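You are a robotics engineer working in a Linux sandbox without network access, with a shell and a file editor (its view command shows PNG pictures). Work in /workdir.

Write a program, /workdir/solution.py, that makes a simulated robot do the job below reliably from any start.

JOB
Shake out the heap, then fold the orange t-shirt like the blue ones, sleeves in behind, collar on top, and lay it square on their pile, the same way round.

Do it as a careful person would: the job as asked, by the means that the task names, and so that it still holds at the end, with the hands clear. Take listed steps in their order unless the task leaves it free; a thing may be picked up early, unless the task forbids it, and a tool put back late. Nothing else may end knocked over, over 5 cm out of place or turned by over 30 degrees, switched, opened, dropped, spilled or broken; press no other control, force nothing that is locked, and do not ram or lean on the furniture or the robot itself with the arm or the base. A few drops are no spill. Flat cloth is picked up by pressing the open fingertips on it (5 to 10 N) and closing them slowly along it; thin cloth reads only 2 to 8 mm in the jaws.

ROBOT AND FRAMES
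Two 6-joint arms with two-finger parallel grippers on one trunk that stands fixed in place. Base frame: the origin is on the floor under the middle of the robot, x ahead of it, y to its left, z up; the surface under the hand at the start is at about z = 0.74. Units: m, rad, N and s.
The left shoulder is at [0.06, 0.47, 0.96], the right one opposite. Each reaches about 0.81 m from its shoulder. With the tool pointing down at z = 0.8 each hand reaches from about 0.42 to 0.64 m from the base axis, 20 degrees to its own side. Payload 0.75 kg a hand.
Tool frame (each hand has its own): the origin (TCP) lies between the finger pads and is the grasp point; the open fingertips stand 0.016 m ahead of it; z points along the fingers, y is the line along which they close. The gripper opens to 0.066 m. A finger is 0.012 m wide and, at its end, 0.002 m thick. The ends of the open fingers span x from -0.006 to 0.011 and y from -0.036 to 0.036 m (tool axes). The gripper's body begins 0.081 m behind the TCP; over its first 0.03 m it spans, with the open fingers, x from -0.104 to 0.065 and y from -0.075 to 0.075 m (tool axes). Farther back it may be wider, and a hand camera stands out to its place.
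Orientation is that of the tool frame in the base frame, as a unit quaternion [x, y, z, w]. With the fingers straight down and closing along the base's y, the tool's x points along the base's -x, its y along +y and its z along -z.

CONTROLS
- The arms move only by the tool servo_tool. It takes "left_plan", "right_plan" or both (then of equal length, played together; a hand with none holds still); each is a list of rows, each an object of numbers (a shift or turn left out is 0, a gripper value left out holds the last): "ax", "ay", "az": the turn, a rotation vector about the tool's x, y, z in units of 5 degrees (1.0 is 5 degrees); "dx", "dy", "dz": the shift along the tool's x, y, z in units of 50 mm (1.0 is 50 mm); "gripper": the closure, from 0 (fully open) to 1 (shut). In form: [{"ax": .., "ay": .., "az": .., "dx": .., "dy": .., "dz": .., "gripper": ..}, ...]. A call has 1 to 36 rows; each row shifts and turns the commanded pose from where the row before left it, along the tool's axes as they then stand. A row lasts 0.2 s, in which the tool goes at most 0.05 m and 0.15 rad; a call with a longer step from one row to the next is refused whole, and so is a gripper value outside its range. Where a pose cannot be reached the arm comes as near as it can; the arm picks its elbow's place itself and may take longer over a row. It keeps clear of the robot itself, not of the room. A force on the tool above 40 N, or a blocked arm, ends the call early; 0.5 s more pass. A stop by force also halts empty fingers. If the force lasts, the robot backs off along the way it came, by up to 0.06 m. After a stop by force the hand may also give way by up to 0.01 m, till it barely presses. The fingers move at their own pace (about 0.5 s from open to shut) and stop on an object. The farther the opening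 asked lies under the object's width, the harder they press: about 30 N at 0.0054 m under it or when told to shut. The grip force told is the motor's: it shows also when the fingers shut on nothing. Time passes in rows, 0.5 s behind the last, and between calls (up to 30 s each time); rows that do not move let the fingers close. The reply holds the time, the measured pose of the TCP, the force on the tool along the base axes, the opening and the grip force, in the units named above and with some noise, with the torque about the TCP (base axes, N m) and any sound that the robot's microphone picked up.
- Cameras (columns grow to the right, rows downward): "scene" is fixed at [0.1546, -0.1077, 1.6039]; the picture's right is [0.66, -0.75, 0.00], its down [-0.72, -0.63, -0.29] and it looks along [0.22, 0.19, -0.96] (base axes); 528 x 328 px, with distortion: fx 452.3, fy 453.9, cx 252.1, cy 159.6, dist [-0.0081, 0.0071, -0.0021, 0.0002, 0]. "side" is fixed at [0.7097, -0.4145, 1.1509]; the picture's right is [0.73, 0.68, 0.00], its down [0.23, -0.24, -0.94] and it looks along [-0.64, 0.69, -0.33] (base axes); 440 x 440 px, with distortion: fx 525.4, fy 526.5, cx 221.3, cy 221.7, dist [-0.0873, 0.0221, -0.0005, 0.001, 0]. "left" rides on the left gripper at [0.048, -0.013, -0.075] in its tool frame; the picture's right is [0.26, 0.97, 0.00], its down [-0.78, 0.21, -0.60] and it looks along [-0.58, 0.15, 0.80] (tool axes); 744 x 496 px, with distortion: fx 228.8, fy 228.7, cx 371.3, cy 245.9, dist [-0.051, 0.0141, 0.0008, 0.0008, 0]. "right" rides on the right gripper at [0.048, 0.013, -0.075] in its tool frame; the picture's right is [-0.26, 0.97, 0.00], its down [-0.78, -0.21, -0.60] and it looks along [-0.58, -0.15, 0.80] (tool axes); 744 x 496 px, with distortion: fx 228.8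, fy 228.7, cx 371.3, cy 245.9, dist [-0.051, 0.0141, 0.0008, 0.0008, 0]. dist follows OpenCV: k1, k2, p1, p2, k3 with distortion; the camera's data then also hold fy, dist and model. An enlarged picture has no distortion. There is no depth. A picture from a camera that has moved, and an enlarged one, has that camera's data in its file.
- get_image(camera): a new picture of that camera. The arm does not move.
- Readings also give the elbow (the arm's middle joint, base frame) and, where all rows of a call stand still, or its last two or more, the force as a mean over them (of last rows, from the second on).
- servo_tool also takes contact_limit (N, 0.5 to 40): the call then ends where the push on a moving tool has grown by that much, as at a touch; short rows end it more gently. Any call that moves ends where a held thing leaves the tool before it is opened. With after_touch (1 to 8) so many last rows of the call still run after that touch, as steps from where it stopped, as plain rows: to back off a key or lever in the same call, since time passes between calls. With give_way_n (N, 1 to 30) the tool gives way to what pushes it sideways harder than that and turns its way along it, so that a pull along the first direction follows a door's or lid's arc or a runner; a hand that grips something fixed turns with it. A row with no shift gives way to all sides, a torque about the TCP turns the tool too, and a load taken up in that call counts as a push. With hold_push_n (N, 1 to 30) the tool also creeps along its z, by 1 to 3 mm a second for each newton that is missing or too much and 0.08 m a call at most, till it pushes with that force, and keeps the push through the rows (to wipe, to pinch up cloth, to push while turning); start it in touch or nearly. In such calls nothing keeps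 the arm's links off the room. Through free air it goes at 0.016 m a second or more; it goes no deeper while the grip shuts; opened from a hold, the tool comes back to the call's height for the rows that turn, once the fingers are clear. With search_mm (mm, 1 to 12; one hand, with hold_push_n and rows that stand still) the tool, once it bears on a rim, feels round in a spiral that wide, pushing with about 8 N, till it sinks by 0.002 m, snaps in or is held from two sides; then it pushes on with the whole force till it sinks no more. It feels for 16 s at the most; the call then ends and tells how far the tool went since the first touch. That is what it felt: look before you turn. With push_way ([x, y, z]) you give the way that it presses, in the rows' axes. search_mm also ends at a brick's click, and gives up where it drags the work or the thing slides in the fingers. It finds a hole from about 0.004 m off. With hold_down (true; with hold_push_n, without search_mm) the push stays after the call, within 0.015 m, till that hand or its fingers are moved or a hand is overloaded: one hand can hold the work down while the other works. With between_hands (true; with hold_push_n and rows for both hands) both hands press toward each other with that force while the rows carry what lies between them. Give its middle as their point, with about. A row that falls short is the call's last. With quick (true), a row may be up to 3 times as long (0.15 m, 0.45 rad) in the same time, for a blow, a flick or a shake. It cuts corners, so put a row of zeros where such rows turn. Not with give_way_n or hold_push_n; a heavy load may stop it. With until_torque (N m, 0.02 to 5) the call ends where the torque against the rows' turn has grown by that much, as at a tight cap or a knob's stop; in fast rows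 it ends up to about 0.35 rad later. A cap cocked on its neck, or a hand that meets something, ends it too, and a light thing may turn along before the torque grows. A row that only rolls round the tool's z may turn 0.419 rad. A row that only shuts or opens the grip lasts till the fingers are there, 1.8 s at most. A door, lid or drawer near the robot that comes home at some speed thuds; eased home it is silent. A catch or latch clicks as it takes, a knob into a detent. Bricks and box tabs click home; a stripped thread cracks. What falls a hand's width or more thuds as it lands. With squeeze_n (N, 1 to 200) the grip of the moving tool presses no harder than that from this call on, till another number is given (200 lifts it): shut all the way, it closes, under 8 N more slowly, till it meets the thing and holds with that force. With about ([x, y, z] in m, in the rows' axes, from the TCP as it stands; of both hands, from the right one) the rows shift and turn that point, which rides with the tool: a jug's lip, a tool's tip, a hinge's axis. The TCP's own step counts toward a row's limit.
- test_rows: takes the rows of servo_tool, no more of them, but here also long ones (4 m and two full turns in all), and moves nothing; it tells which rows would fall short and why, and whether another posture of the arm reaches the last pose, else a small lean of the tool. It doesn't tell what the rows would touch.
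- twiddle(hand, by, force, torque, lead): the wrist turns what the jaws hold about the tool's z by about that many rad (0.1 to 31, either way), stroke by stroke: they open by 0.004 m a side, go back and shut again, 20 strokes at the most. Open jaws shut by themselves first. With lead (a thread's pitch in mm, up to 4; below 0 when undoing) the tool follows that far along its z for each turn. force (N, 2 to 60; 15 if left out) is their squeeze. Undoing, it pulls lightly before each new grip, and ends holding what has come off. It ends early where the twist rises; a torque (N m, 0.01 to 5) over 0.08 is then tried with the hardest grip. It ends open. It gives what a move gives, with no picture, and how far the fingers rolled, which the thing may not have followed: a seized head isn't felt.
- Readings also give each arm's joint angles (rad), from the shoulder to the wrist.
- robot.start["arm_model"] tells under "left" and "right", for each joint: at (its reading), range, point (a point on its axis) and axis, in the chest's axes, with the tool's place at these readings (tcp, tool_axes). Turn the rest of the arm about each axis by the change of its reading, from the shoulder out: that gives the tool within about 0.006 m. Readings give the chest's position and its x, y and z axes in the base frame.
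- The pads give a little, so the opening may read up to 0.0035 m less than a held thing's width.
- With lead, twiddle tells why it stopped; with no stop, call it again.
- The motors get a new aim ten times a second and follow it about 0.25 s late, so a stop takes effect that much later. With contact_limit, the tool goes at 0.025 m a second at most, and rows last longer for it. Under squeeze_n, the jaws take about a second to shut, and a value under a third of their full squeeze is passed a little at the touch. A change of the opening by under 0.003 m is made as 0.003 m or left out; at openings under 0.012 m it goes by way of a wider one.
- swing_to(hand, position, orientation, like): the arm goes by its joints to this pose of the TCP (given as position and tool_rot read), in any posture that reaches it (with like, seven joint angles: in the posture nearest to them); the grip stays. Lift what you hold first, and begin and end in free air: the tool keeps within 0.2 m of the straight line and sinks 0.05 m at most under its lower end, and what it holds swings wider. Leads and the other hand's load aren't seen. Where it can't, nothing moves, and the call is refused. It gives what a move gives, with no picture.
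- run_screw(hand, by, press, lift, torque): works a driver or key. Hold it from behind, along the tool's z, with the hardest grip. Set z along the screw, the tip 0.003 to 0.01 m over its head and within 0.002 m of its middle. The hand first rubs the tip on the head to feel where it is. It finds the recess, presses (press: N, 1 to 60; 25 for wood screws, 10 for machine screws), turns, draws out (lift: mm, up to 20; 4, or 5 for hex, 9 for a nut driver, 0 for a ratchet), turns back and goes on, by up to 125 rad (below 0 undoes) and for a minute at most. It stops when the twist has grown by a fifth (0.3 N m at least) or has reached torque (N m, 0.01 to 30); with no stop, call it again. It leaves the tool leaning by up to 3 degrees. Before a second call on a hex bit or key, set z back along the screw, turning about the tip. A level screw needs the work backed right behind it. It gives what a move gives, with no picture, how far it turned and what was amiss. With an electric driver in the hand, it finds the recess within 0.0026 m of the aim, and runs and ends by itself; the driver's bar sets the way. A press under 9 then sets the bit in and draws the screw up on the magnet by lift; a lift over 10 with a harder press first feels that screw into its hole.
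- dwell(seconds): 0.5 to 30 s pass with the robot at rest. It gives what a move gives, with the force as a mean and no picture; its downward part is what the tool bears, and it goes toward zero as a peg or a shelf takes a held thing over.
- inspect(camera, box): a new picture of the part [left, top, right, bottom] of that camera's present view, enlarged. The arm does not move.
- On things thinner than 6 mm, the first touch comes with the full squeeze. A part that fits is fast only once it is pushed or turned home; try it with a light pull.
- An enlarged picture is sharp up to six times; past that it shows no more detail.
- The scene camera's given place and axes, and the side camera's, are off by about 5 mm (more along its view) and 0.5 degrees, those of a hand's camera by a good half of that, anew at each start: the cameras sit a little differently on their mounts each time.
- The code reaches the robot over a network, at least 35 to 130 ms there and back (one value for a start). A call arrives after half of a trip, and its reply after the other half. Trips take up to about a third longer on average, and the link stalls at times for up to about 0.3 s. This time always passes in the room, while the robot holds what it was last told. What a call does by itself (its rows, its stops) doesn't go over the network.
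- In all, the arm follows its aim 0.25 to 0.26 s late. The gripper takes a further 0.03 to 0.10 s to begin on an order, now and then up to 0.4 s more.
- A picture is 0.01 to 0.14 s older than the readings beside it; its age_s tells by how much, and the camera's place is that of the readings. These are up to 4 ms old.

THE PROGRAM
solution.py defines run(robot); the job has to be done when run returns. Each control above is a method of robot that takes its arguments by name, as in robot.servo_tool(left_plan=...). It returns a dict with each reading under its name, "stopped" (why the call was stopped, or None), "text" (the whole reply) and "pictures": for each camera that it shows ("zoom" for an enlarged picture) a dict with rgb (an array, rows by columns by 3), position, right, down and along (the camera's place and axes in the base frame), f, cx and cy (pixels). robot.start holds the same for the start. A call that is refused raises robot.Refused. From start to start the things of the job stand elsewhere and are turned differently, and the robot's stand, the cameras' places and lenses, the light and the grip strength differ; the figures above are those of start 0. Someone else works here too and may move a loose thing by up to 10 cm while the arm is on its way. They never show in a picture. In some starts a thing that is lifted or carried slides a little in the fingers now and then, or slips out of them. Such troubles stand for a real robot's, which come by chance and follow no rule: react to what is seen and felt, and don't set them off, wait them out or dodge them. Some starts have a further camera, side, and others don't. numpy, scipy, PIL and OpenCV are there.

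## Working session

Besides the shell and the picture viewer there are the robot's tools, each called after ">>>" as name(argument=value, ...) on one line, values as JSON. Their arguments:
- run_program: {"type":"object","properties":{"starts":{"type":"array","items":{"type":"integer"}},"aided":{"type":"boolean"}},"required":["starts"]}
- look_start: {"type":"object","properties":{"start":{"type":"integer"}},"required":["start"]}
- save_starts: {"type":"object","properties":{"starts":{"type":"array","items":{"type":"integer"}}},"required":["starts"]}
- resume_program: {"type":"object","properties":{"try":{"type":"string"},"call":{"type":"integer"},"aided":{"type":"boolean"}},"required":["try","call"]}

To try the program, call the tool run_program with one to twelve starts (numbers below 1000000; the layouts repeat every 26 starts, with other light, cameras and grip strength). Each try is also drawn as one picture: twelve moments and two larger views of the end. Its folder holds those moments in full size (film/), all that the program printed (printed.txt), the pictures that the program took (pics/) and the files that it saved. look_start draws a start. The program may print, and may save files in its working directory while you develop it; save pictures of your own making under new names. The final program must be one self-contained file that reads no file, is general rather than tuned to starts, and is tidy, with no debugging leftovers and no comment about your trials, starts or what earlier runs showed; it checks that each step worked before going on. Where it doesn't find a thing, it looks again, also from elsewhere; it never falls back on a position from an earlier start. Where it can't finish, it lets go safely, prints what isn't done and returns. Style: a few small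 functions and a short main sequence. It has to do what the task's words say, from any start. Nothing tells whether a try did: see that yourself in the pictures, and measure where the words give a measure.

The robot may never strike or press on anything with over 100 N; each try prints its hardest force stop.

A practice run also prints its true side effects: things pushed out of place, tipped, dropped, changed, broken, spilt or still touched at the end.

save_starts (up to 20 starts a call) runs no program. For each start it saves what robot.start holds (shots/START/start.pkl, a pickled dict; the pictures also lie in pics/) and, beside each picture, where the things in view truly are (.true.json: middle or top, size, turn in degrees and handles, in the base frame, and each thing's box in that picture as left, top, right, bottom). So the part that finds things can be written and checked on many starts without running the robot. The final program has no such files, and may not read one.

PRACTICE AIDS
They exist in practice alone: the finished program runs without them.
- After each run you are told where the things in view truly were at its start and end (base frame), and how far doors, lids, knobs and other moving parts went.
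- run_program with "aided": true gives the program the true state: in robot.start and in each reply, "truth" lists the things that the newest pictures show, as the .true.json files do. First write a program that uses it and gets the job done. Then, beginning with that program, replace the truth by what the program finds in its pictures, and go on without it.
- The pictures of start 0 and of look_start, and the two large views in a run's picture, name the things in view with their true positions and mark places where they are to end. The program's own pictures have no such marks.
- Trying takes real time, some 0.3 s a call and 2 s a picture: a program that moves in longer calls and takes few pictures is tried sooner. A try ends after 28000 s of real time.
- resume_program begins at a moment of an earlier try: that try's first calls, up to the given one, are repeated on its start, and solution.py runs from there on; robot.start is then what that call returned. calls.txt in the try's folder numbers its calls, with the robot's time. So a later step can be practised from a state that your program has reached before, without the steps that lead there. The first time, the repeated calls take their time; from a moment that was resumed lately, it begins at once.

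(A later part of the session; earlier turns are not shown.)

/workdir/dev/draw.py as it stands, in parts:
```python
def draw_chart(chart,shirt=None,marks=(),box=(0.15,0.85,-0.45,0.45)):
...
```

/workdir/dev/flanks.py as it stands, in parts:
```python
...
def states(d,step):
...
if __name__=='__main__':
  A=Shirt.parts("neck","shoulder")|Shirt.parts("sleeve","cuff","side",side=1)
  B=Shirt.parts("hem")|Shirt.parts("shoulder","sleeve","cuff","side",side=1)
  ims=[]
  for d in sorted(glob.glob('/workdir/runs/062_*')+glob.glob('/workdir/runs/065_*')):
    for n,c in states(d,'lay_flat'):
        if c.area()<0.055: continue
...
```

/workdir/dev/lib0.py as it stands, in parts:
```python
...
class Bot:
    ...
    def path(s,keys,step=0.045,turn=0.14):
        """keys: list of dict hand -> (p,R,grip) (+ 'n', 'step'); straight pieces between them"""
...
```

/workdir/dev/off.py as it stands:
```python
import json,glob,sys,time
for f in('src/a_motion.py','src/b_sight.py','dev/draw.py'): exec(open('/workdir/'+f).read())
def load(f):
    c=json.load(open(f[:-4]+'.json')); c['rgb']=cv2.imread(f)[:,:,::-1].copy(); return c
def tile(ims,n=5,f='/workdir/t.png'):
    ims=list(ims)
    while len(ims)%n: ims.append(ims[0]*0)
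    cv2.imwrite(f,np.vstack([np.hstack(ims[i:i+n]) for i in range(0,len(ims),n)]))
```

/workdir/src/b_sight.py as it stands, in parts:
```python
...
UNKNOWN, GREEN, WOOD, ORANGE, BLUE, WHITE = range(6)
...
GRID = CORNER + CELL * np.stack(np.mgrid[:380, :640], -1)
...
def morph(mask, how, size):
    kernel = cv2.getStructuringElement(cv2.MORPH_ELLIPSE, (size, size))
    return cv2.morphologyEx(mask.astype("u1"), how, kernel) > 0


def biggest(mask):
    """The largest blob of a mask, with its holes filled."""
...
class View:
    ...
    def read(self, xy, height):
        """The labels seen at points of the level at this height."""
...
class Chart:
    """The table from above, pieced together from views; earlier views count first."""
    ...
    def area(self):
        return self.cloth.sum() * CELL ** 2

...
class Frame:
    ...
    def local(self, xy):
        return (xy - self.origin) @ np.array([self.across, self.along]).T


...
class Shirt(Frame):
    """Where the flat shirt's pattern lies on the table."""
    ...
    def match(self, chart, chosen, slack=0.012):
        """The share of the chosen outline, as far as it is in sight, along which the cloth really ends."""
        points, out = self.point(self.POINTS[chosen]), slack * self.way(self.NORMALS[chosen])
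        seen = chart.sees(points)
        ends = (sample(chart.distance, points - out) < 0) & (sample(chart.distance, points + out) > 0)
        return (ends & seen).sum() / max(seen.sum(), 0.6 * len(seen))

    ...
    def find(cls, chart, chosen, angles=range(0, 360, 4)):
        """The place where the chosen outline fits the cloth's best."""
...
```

View /workdir/t.png

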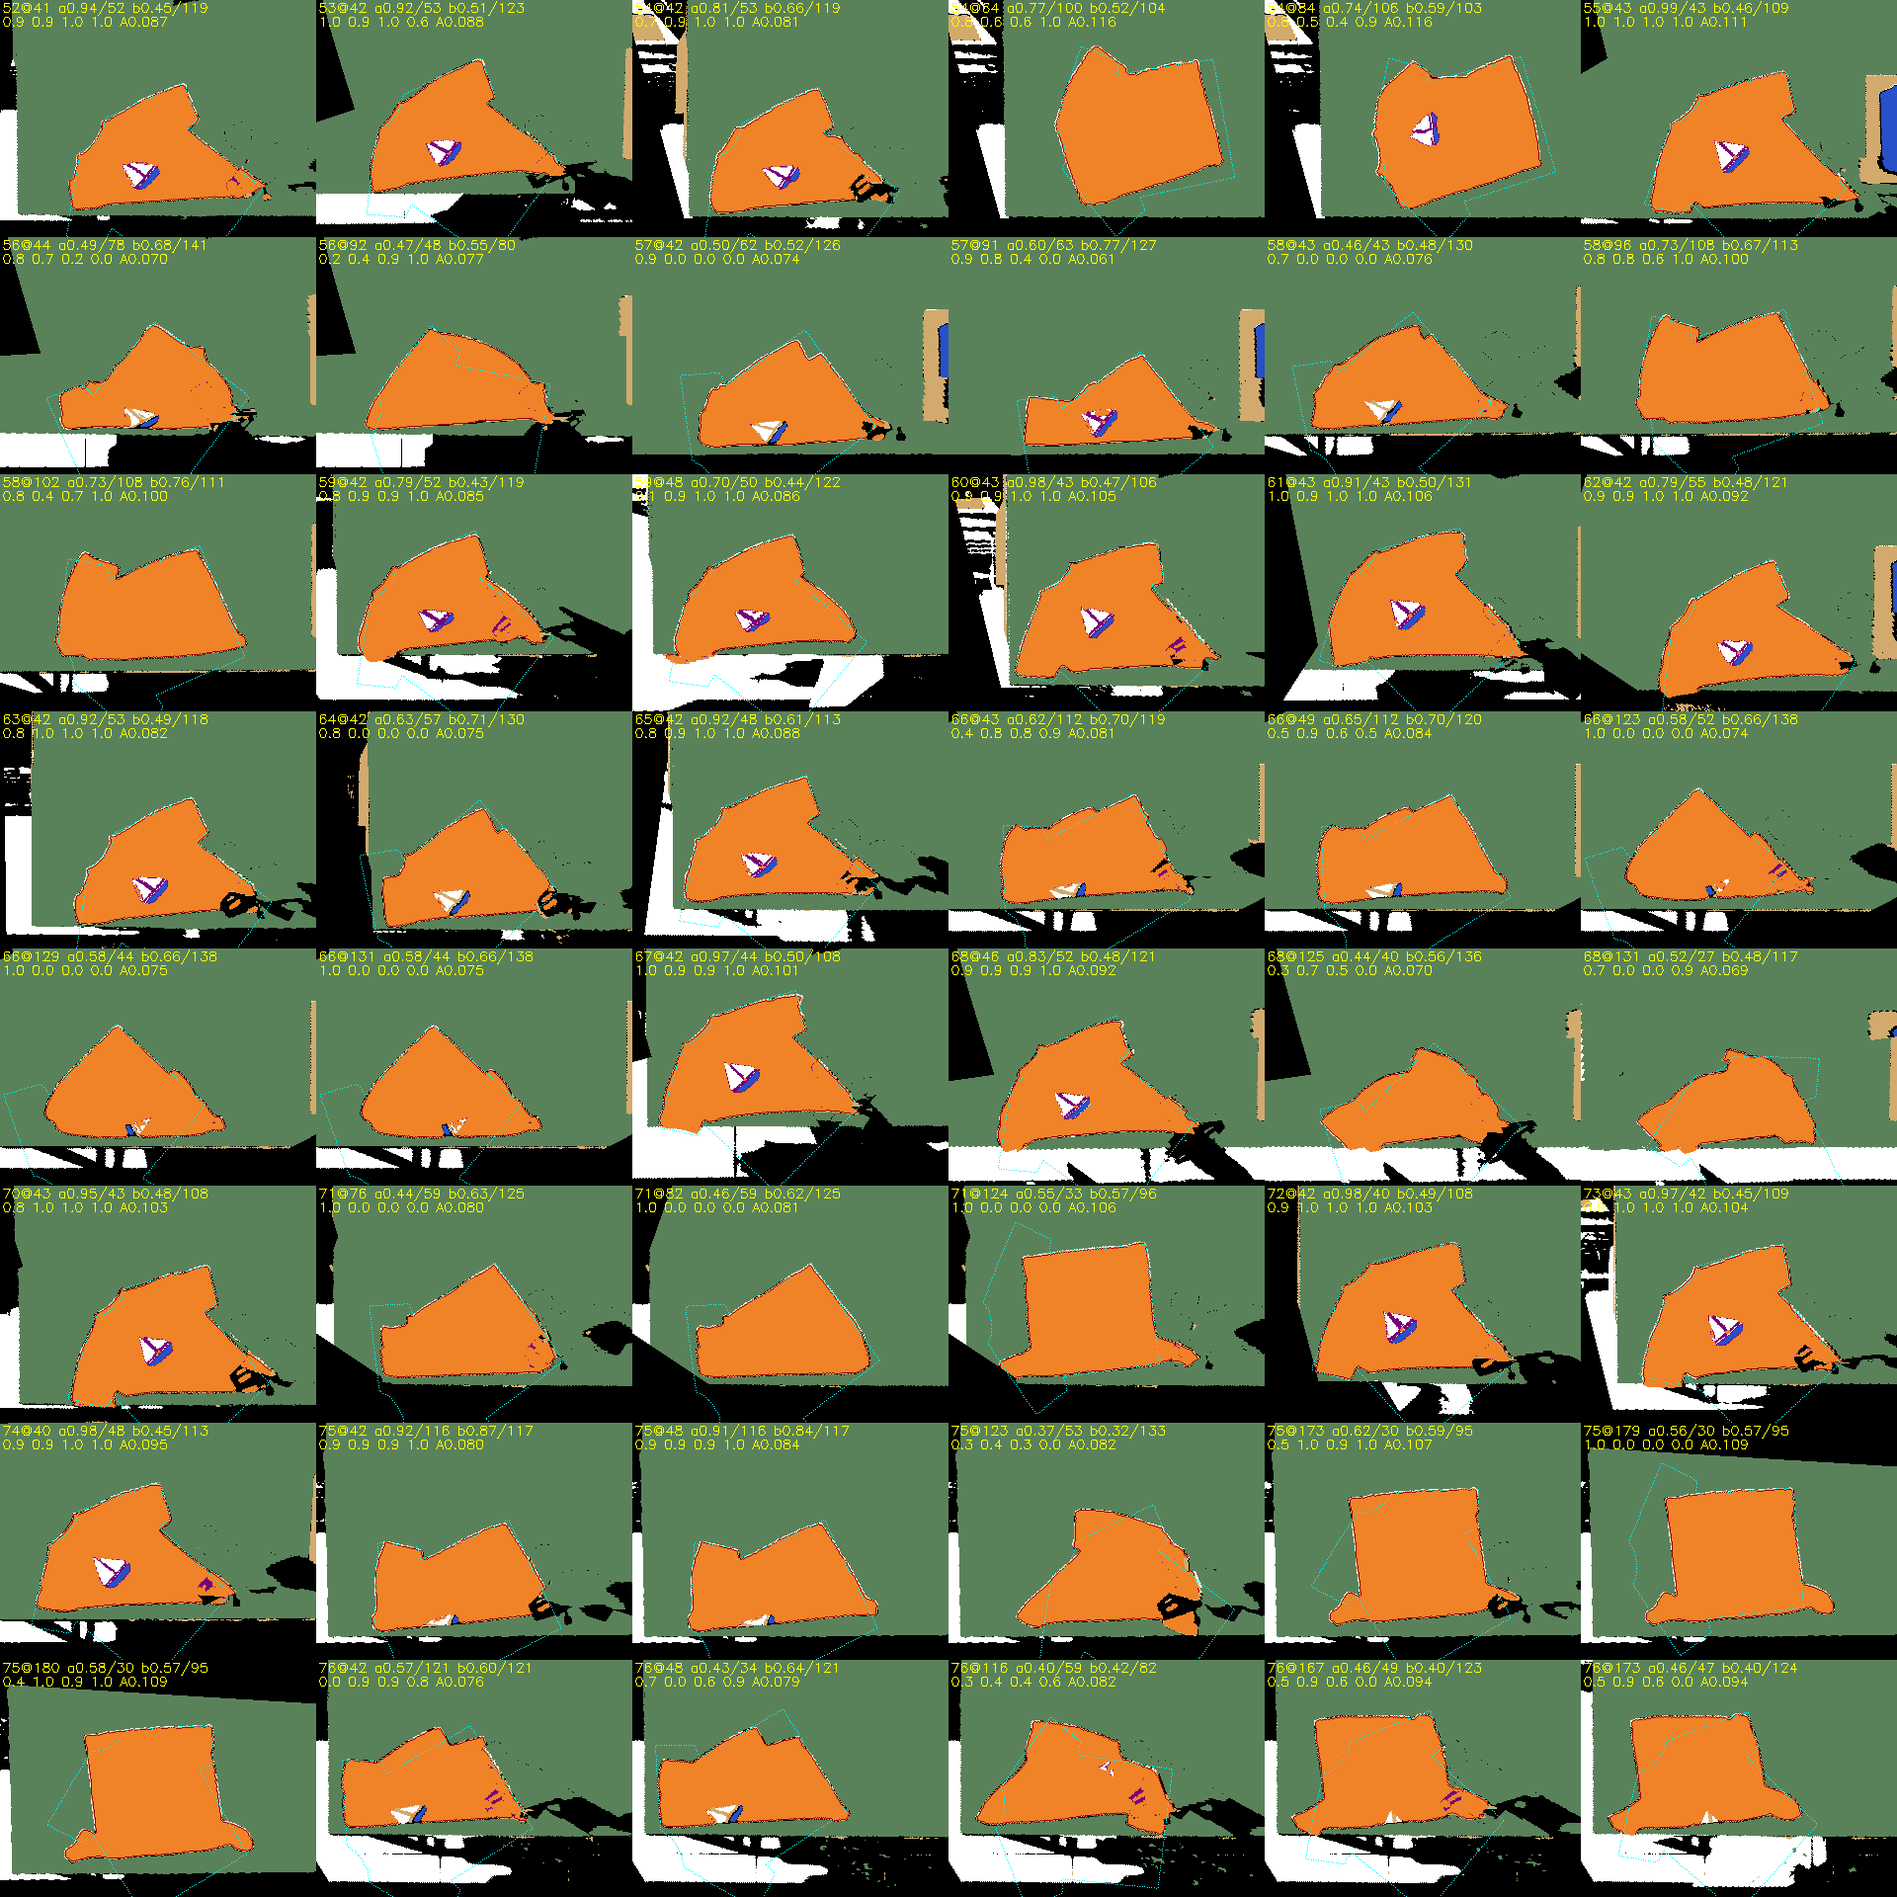

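```bash
cd /workdir && cat > dev/flanks2.py <<'EOF'
__name__='x'
exec(open('/workdir/dev/flanks.py').read())
import os
if not os.path.exists('/tmp/fl.pkl'):
    S=[]
    for d in sorted(glob.glob('/workdir/runs/062_*')+glob.glob('/workdir/runs/065_*')):
        for n,c in states(d,'lay_flat'):
            if c.area()>=0.055: S.append(('%s@%s'%(d[-2:],n),c.__dict__))
    pickle.dump(S,open('/tmp/fl.pkl','wb'))
S=pickle.load(open('/tmp/fl.pkl','rb'))
A=Shirt.parts("neck","shoulder")|Shirt.parts("sleeve","cuff","side",side=1)
ims=[]
for name,dd in S:
    c=Chart.__new__(Chart); c.__dict__=dd
    s=Shirt.find(c,A,range(36,124,4)); m=s.match(c,A)
    pr=(c.distance<-0.005)&np.isin(c.labels,(BLUE,WHITE,WOOD)); pr=biggest(morph(pr,cv2.MORPH_CLOSE,7))
    loc=s.local(GRID[pr].mean(0)).round(3) if pr.sum()>60 else None
    parts=[s.match(c,Shirt.parts(*p,side=1)) for p in(['side'],['cuff'],['sleeve'],['shoulder'])]
    print(name,'%.2f %d'%(m,np.degrees(s.angle)),np.round(parts,1),loc,pr.sum())
    if m<0.8:
        im=draw_chart(c,s,box=(0.15,0.75,-0.35,0.45)); cv2.putText(im,name+' %.2f'%m,(2,12),0,.45,(0,255,255)); ims.append(im)
tile(ims,6)
EOF
time python3 dev/flanks2.py
```

```text
52@41 0.94 52 [0.9 0.9 1.  1. ] [-0.005  0.269] 692
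53@42 0.92 53 [1.  0.9 1.  0.6] [-0.     0.259] 639
54@42 0.81 53 [0.7 0.9 1.  1. ] [0.009 0.266] 572
54@64 0.77 100 [0.8 0.6 0.6 1. ] None 0
54@84 0.74 106 [0.8 0.5 0.4 0.9] [0.04  0.284] 615
55@43 0.99 43 [1. 1. 1. 1.] [-0.001  0.263] 728
56@44 0.49 78 [0.1 1.  0.9 0.9] None 0
56@92 0.47 48 [0.6 0.  0.  0.4] None 1
57@42 0.50 62 [0.3 0.6 1.  1. ] None 1
57@91 0.60 63 [0.5 0.9 0.9 1. ] [0.038 0.338] 582
58@43 0.46 43 [0.6 0.  0.2 0.8] None 0
58@96 0.73 108 [0.8 0.8 0.6 1. ] None 1
58@102 0.73 108 [0.8 0.8 0.6 1. ] None 0
59@42 0.79 52 [0.8 0.9 0.9 1. ] [0.007 0.265] 521
59@48 0.70 50 [0.2 0.9 1.  1. ] [0.01  0.262] 519
60@43 0.98 43 [1.  0.9 1.  1. ] [-0.007  0.276] 663
61@43 0.91 43 [1.  0.9 1.  1. ] [-0.001  0.257] 736
62@42 0.79 55 [0.9 0.9 1.  1. ] [-0.001  0.266] 630
63@42 0.92 53 [0.8 1.  1.  1. ] [-0.006  0.27 ] 686
64@42 0.63 57 [0.  0.7 1.  0.8] None 0
65@42 0.92 48 [0.8 0.9 1.  1. ] [-0.004  0.266] 635
66@43 0.62 112 [0.7 0.  0.5 1. ] None 1
66@49 0.65 112 [0.8 0.  0.5 1. ] None 0
66@123 0.58 52 [0.8 0.  0.1 0.6] None 39
66@129 0.58 44 [0.8 0.  0.1 0.6] None 18
66@131 0.58 44 [0.8 0.  0.1 0.6] None 18
67@42 0.97 44 [1.  0.9 0.9 1. ] [-0.008  0.266] 734
68@46 0.83 52 [1.  0.9 0.9 1. ] [-0.002  0.273] 637
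68@125 0.44 40 [0.7 0.  0.  0.6] None 1
68@131 0.45 35 [0.7 0.  0.2 0.6] None 1
70@43 0.95 43 [0.8 1.  1.  1. ] [-0.001  0.26 ] 673
71@76 0.44 59 [0.1 1.  0.9 1. ] None 6
71@82 0.46 59 [0.2 1.  0.9 1. ] None 0
71@124 0.55 33 [0.3 1.  0.9 1. ] None 2
72@42 0.98 40 [0.9 1.  1.  1. ] [-0.008  0.26 ] 731
73@43 0.97 42 [0.9 1.  1.  1. ] [-0.008  0.262] 726
74@40 0.98 48 [1.  0.9 1.  1. ] [-0.005  0.263] 772
75@42 0.92 116 [0.9 0.9 0.9 1. ] None 0
75@48 0.91 116 [0.9 0.9 0.9 1. ] None 0
75@123 0.37 53 [0.3 0.4 0.3 0. ] None 1
75@173 0.62 30 [0.5 1.  0.9 1. ] None 0
75@179 0.58 30 [0.4 1.  0.9 1. ] None 0
75@180 0.58 30 [0.4 1.  0.9 1. ] None 0
76@42 0.57 121 [0.6 0.  0.6 0.9] None 1
76@48 0.43 34 [0.8 0.  0.  0.1] None 3
76@116 0.40 59 [0.6 0.  0.2 0.2] [0.109 0.219] 83
76@167 0.46 49 [0.5 0.9 0.6 0. ] None 1
76@173 0.46 47 [0.5 0.9 0.6 0. ] None 0
real	0m18.852s
user	0m17.985s
sys	0m0.744s
```

View /workdir/t.png

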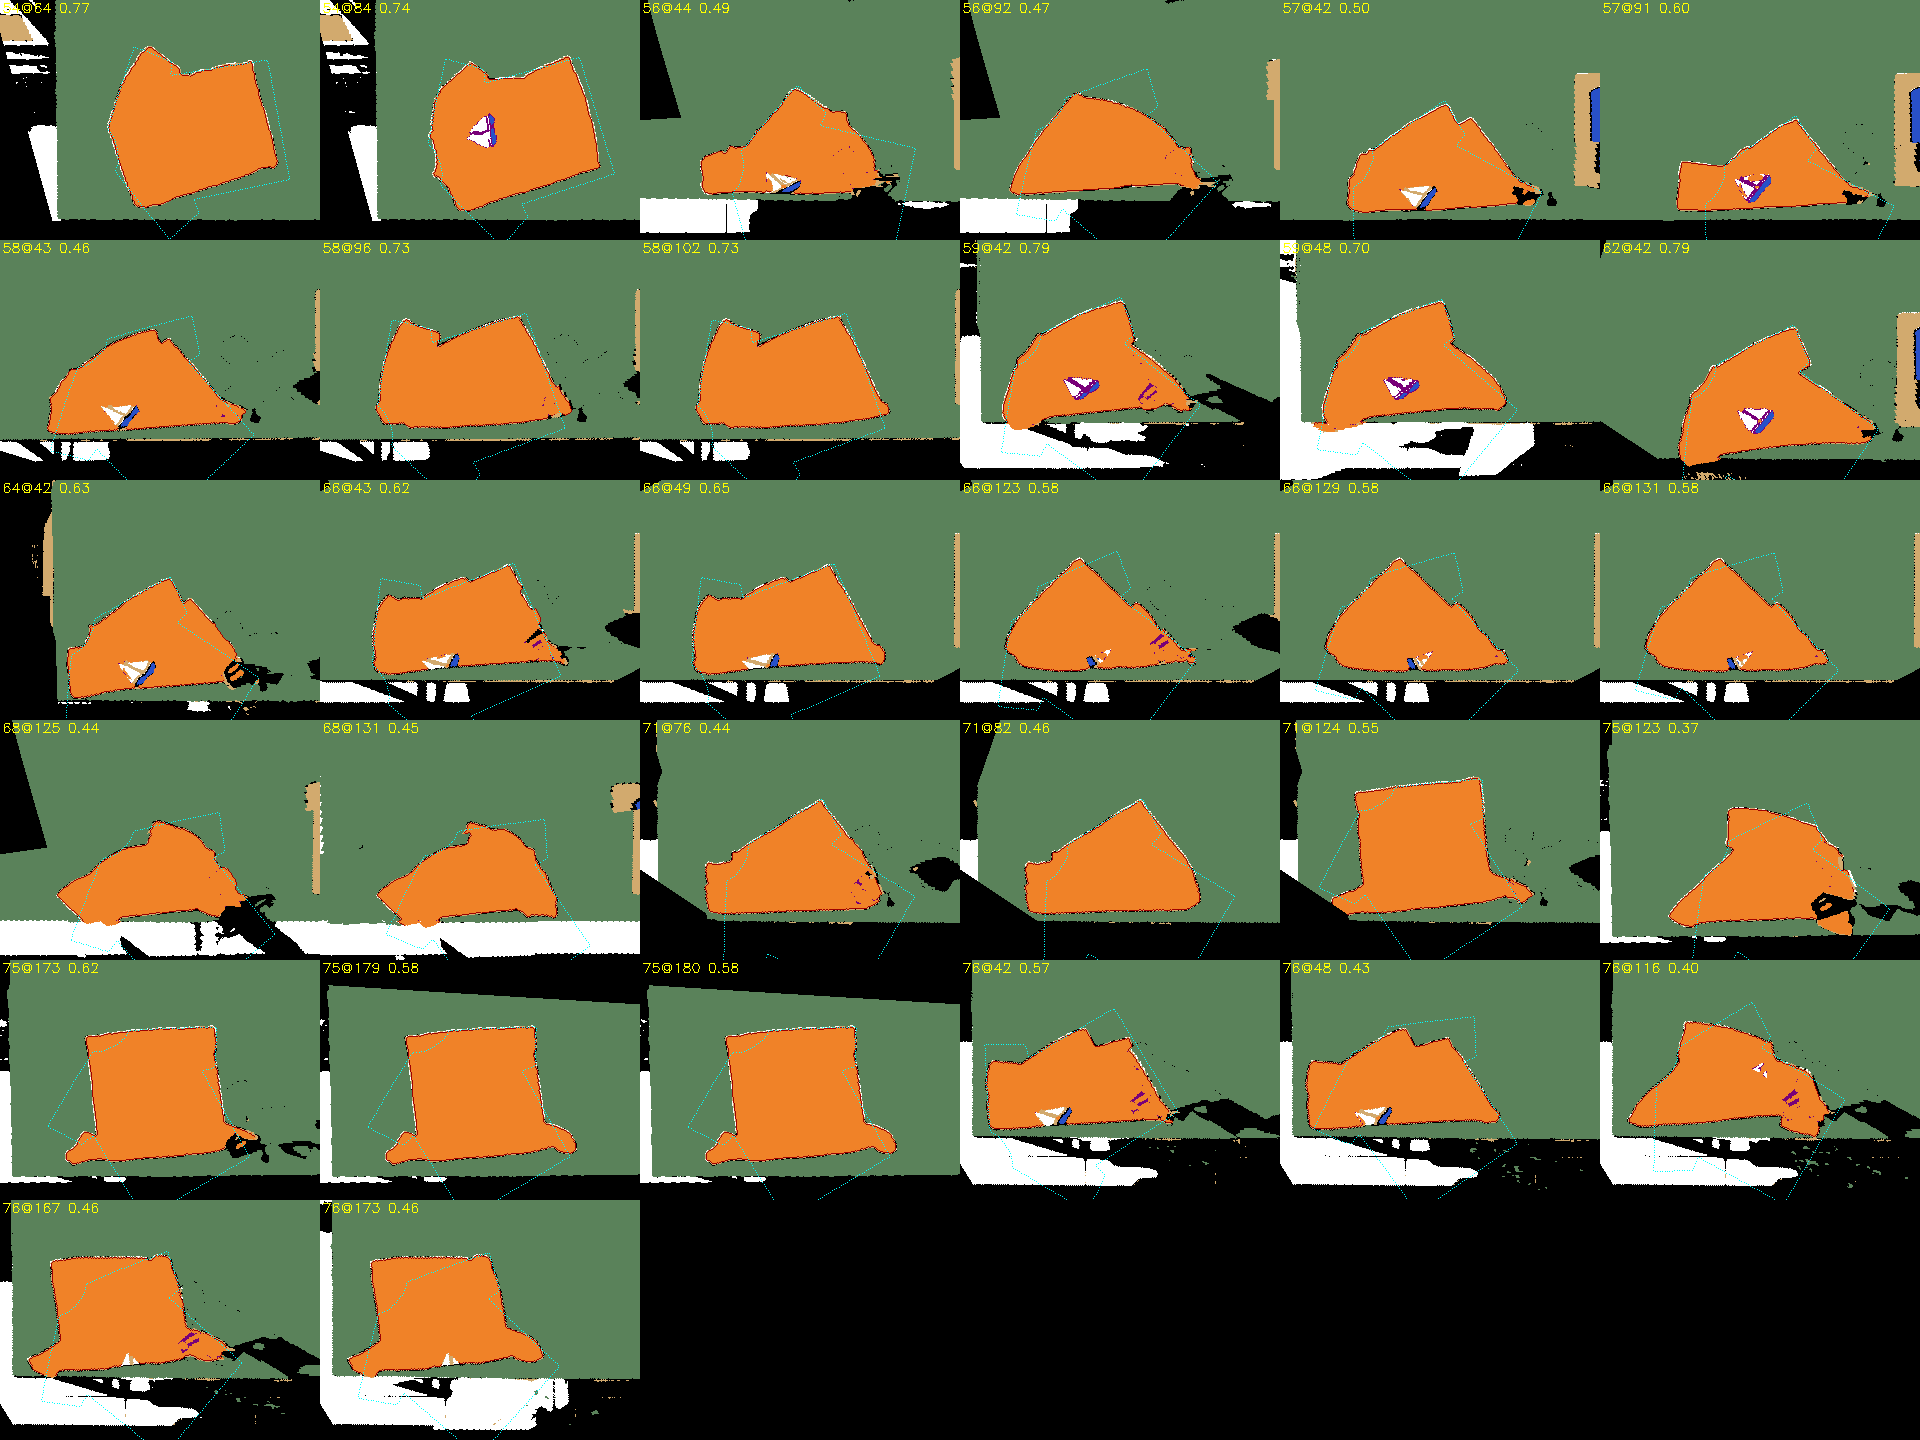

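```bash
cd /workdir && grep -B8 -A3 '!!' runs/065_start67/log.txt | cut -c1-260 | head -40; grep -B7 -A3 '!!' runs/065_start76/log.txt | cut -c1-220 | head -30; for s in 64 65 70 72 73 74; do grep -E 'pinch<fold_across' runs/065_start$s/log.txt | sed -n '2,5p' | cut -c1-220 | tail -2; done
```

```text
91 [retire<survey] t=130.2 l:[0.442, 0.364, 1.145] e=[2, 4, -5] o=65.9 F=[-3.5, -0.7, -5.2] r:[0.44, -0.359, 1.141] e=[1, 1, -9] o=65.9 F=[0.7, 0.6, -2.6] 
  survey: area 0.070 print False blind 0 cam {'left': [4.1, -1.2, 0.7], 'right': [-1.0, 1.3, 0.1]} real 804
strip [0.522, -0.052, 181.923, 0.181, 0.439, 0.878]
95 [pinch<fold_across] t=132.8 l:[0.353, 0.02, 0.89] e=[-1, 0, 0] o=50.0 F=[-7.8, 10.7, -0.9] r:[0.357, -0.134, 0.891] e=[-3, 1, 1] o=50.0 F=[-6.0, -6.0, -0.5] 
96 [pinch<fold_across] t=134.0 l:[0.357, 0.014, 0.812] e=[3, -3, 7] o=50.0 F=[1.4, -1.6, 3.3] r:[0.364, -0.129, 0.812] e=[4, 3, 7] o=50.0 F=[0.9, 0.3, 3.2] 
  edge shift left 3 -1 spot [0.354 0.023] lean 8 off 8
  edge shift right -1 0 spot [ 0.36  -0.138] lean 8 off 8
99 [pinch<fold_across] t=135.6 l:[0.354, 0.018, 0.761] e=[1, 2, 11] o=51.3 F=[-10.8, 15.8, 14.4] r:[0.358, -0.128, 0.76] e=[3, 0, 10] o=50.5 F=[-6.4, -7.5, 14.4] 
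100 [pinch<fold_across] t=136.7 l:[0.355, 0.02, 0.76] e=[2, 4, 4] o=20.5 F=[0.5, 0.3, 0.2] r:[0.359, -0.125, 0.76] e=[3, 3, 4] o=18.6 F=[0.4, 1.8, 1.1] !! stopped in row 3 (left hand): the force on the tool passed its limit at 40 N (the readings are from after
101 [pinch<fold_across] t=138.3 l:[0.355, 0.019, 0.761] e=[0, -1, 1] o=3.5 F=[-0.6, 0.6, 0.8] r:[0.358, -0.124, 0.76] e=[0, 0, 1] o=4.3 F=[2.5, 4.1, 0.8] 
gap 0.183
102 [fold_across<persist] t=143.9 l:[0.448, 0.04, 0.853] e=[-4, -2, 3] o=3.0 F=[-7.2, 4.6, 3.2] r:[0.453, -0.14, 0.852] e=[-5, 1, 2] o=4.1 F=[-6.8, -1.7, 3.5] 
STEP shake_out 50 t=74
  survey: area 0.079 print False blind 0 cam {'left': [0.9, -1.0, 1.8], 'right': [4.3, 0.1, -0.6]} real 480
top -1 157 0.464 0.07929375000000001
  survey: area 0.079 print False blind 0 cam {'left': [0.5, -1.3, 0.8], 'right': [4.3, 0.1, -0.6]} real 484
56 [pinch<take_tip] t=78.7 r:[0.496, -0.004, 0.874] e=[-4, -5, 0] o=40.0 F=[-6.9, -9.0, 0.8] 
57 [pinch<take_tip] t=79.9 r:[0.51, 0.008, 0.794] e=[-2, -3, 0] o=40.0 F=[-9.2, -10.1, 2.8] 
  edge shift right -3 0 spot [0.548 0.025] lean 36 off 0
59 [pinch<take_tip] t=81.7 r:[0.532, 0.032, 0.757] e=[1, -2, 8] o=39.7 F=[11.0, 12.9, -1.0] !! stopped in row 4 (right hand): the force on the tool passed its limit at 40 N (the readings are from after the stop); the com
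60 [let_go<take_tip] t=82.7 r:[0.532, 0.03, 0.757] e=[1, -1, 0] o=32.9 F=[9.3, 11.2, -1.4] 
61 [let_go<take_tip] t=83.9 r:[0.515, 0.01, 0.832] e=[0, -6, -8] o=32.7 F=[10.2, 10.3, -3.6] 
62 [retire<take_tip] t=86.0 r:[0.437, -0.364, 1.149] e=[-3, -5, -1] o=65.9 F=[-3.3, 0.7, -5.9] 
96 [pinch<fold_across] t=133.7 l:[0.298, 0.019, 0.757] e=[3, 4, 9] o=50.4 F=[-4.8, 10.0, 8.2] r:[0.295, -0.126, 0.762] e=[7, -5, 10] o=50.6 F=[-3.8, -8.6, 19.2] 
97 [pinch<fold_across] t=135.3 l:[0.297, 0.017, 0.756] e=[2, 2, 3] o=4.0 F=[-1.8, 4.2, 1.2] r:[0.295, -0.124, 0.762] e=[6, -2, 3] o=3.8 F=[-0.1, -1.0, 3.1] 
96 [pinch<fold_across] t=143.9 l:[0.291, 0.026, 0.758] e=[3, -1, 6] o=50.8 F=[-5.8, 11.9, 12.3] r:[0.293, -0.133, 0.758] e=[4, -5, 7] o=50.4 F=[-6.6, -10.1, 15.3] 
97 [pinch<fold_across] t=146.0 l:[0.291, 0.024, 0.757] e=[4, -3, 1] o=3.8 F=[-0.8, 0.4, 0.7] r:[0.292, -0.13, 0.758] e=[3, -2, 1] o=3.5 F=[0.2, -1.2, 0.8] 
96 [pinch<fold_across] t=136.9 l:[0.278, 0.021, 0.761] e=[2, -2, 11] o=50.3 F=[-4.8, 8.8, 15.6] r:[0.282, -0.129, 0.759] e=[5, -1, 7] o=50.4 F=[-6.1, -7.8, 11.9] 
97 [pinch<fold_across] t=138.6 l:[0.279, 0.02, 0.759] e=[3, -3, 4] o=4.1 F=[-3.0, 5.1, 2.9] r:[0.281, -0.126, 0.758] e=[4, 2, 2] o=4.6 F=[0.2, -0.8, 0.6] 
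96 [pinch<fold_across] t=145.8 l:[0.31, 0.021, 0.762] e=[-1, -1, 12] o=50.8 F=[-8.5, 13.7, 14.2] r:[0.31, -0.132, 0.759] e=[4, -2, 9] o=50.5 F=[-6.1, -8.1, 17.4] 
97 [pinch<fold_across] t=147.9 l:[0.312, 0.019, 0.762] e=[2, -4, 6] o=4.9 F=[-2.1, 2.9, 3.1] r:[0.309, -0.13, 0.759] e=[4, 0, 2] o=4.1 F=[1.3, 2.3, 2.7] 
96 [pinch<fold_across] t=152.3 l:[0.297, 0.016, 0.761] e=[2, 2, 11] o=50.6 F=[-6.9, 14.9, 15.8] r:[0.298, -0.127, 0.761] e=[6, -3, 10] o=50.2 F=[-6.4, -9.7, 17.7] 
97 [pinch<fold_across] t=154.0 l:[0.299, 0.011, 0.76] e=[3, -3, 4] o=4.0 F=[-0.3, 1.3, 3.0] r:[0.296, -0.124, 0.761] e=[4, 0, 4] o=4.0 F=[-1.3, -0.6, 3.5] 
93 [pinch<fold_across] t=145.0 l:[0.306, 0.017, 0.758] e=[2, 2, 7] o=50.5 F=[-7.2, 12.2, 9.0] r:[0.312, -0.136, 0.761] e=[1, -1, 11] o=50.3 F=[-6.9, -9.1, 22.3] 
94 [pinch<fold_across] t=146.6 l:[0.307, 0.013, 0.759] e=[3, -2, 2] o=3.5 F=[1.0, -1.9, 1.7] r:[0.312, -0.133, 0.762] e=[1, 3, 3] o=4.0 F=[-1.1, -0.9, 2.9] 
```

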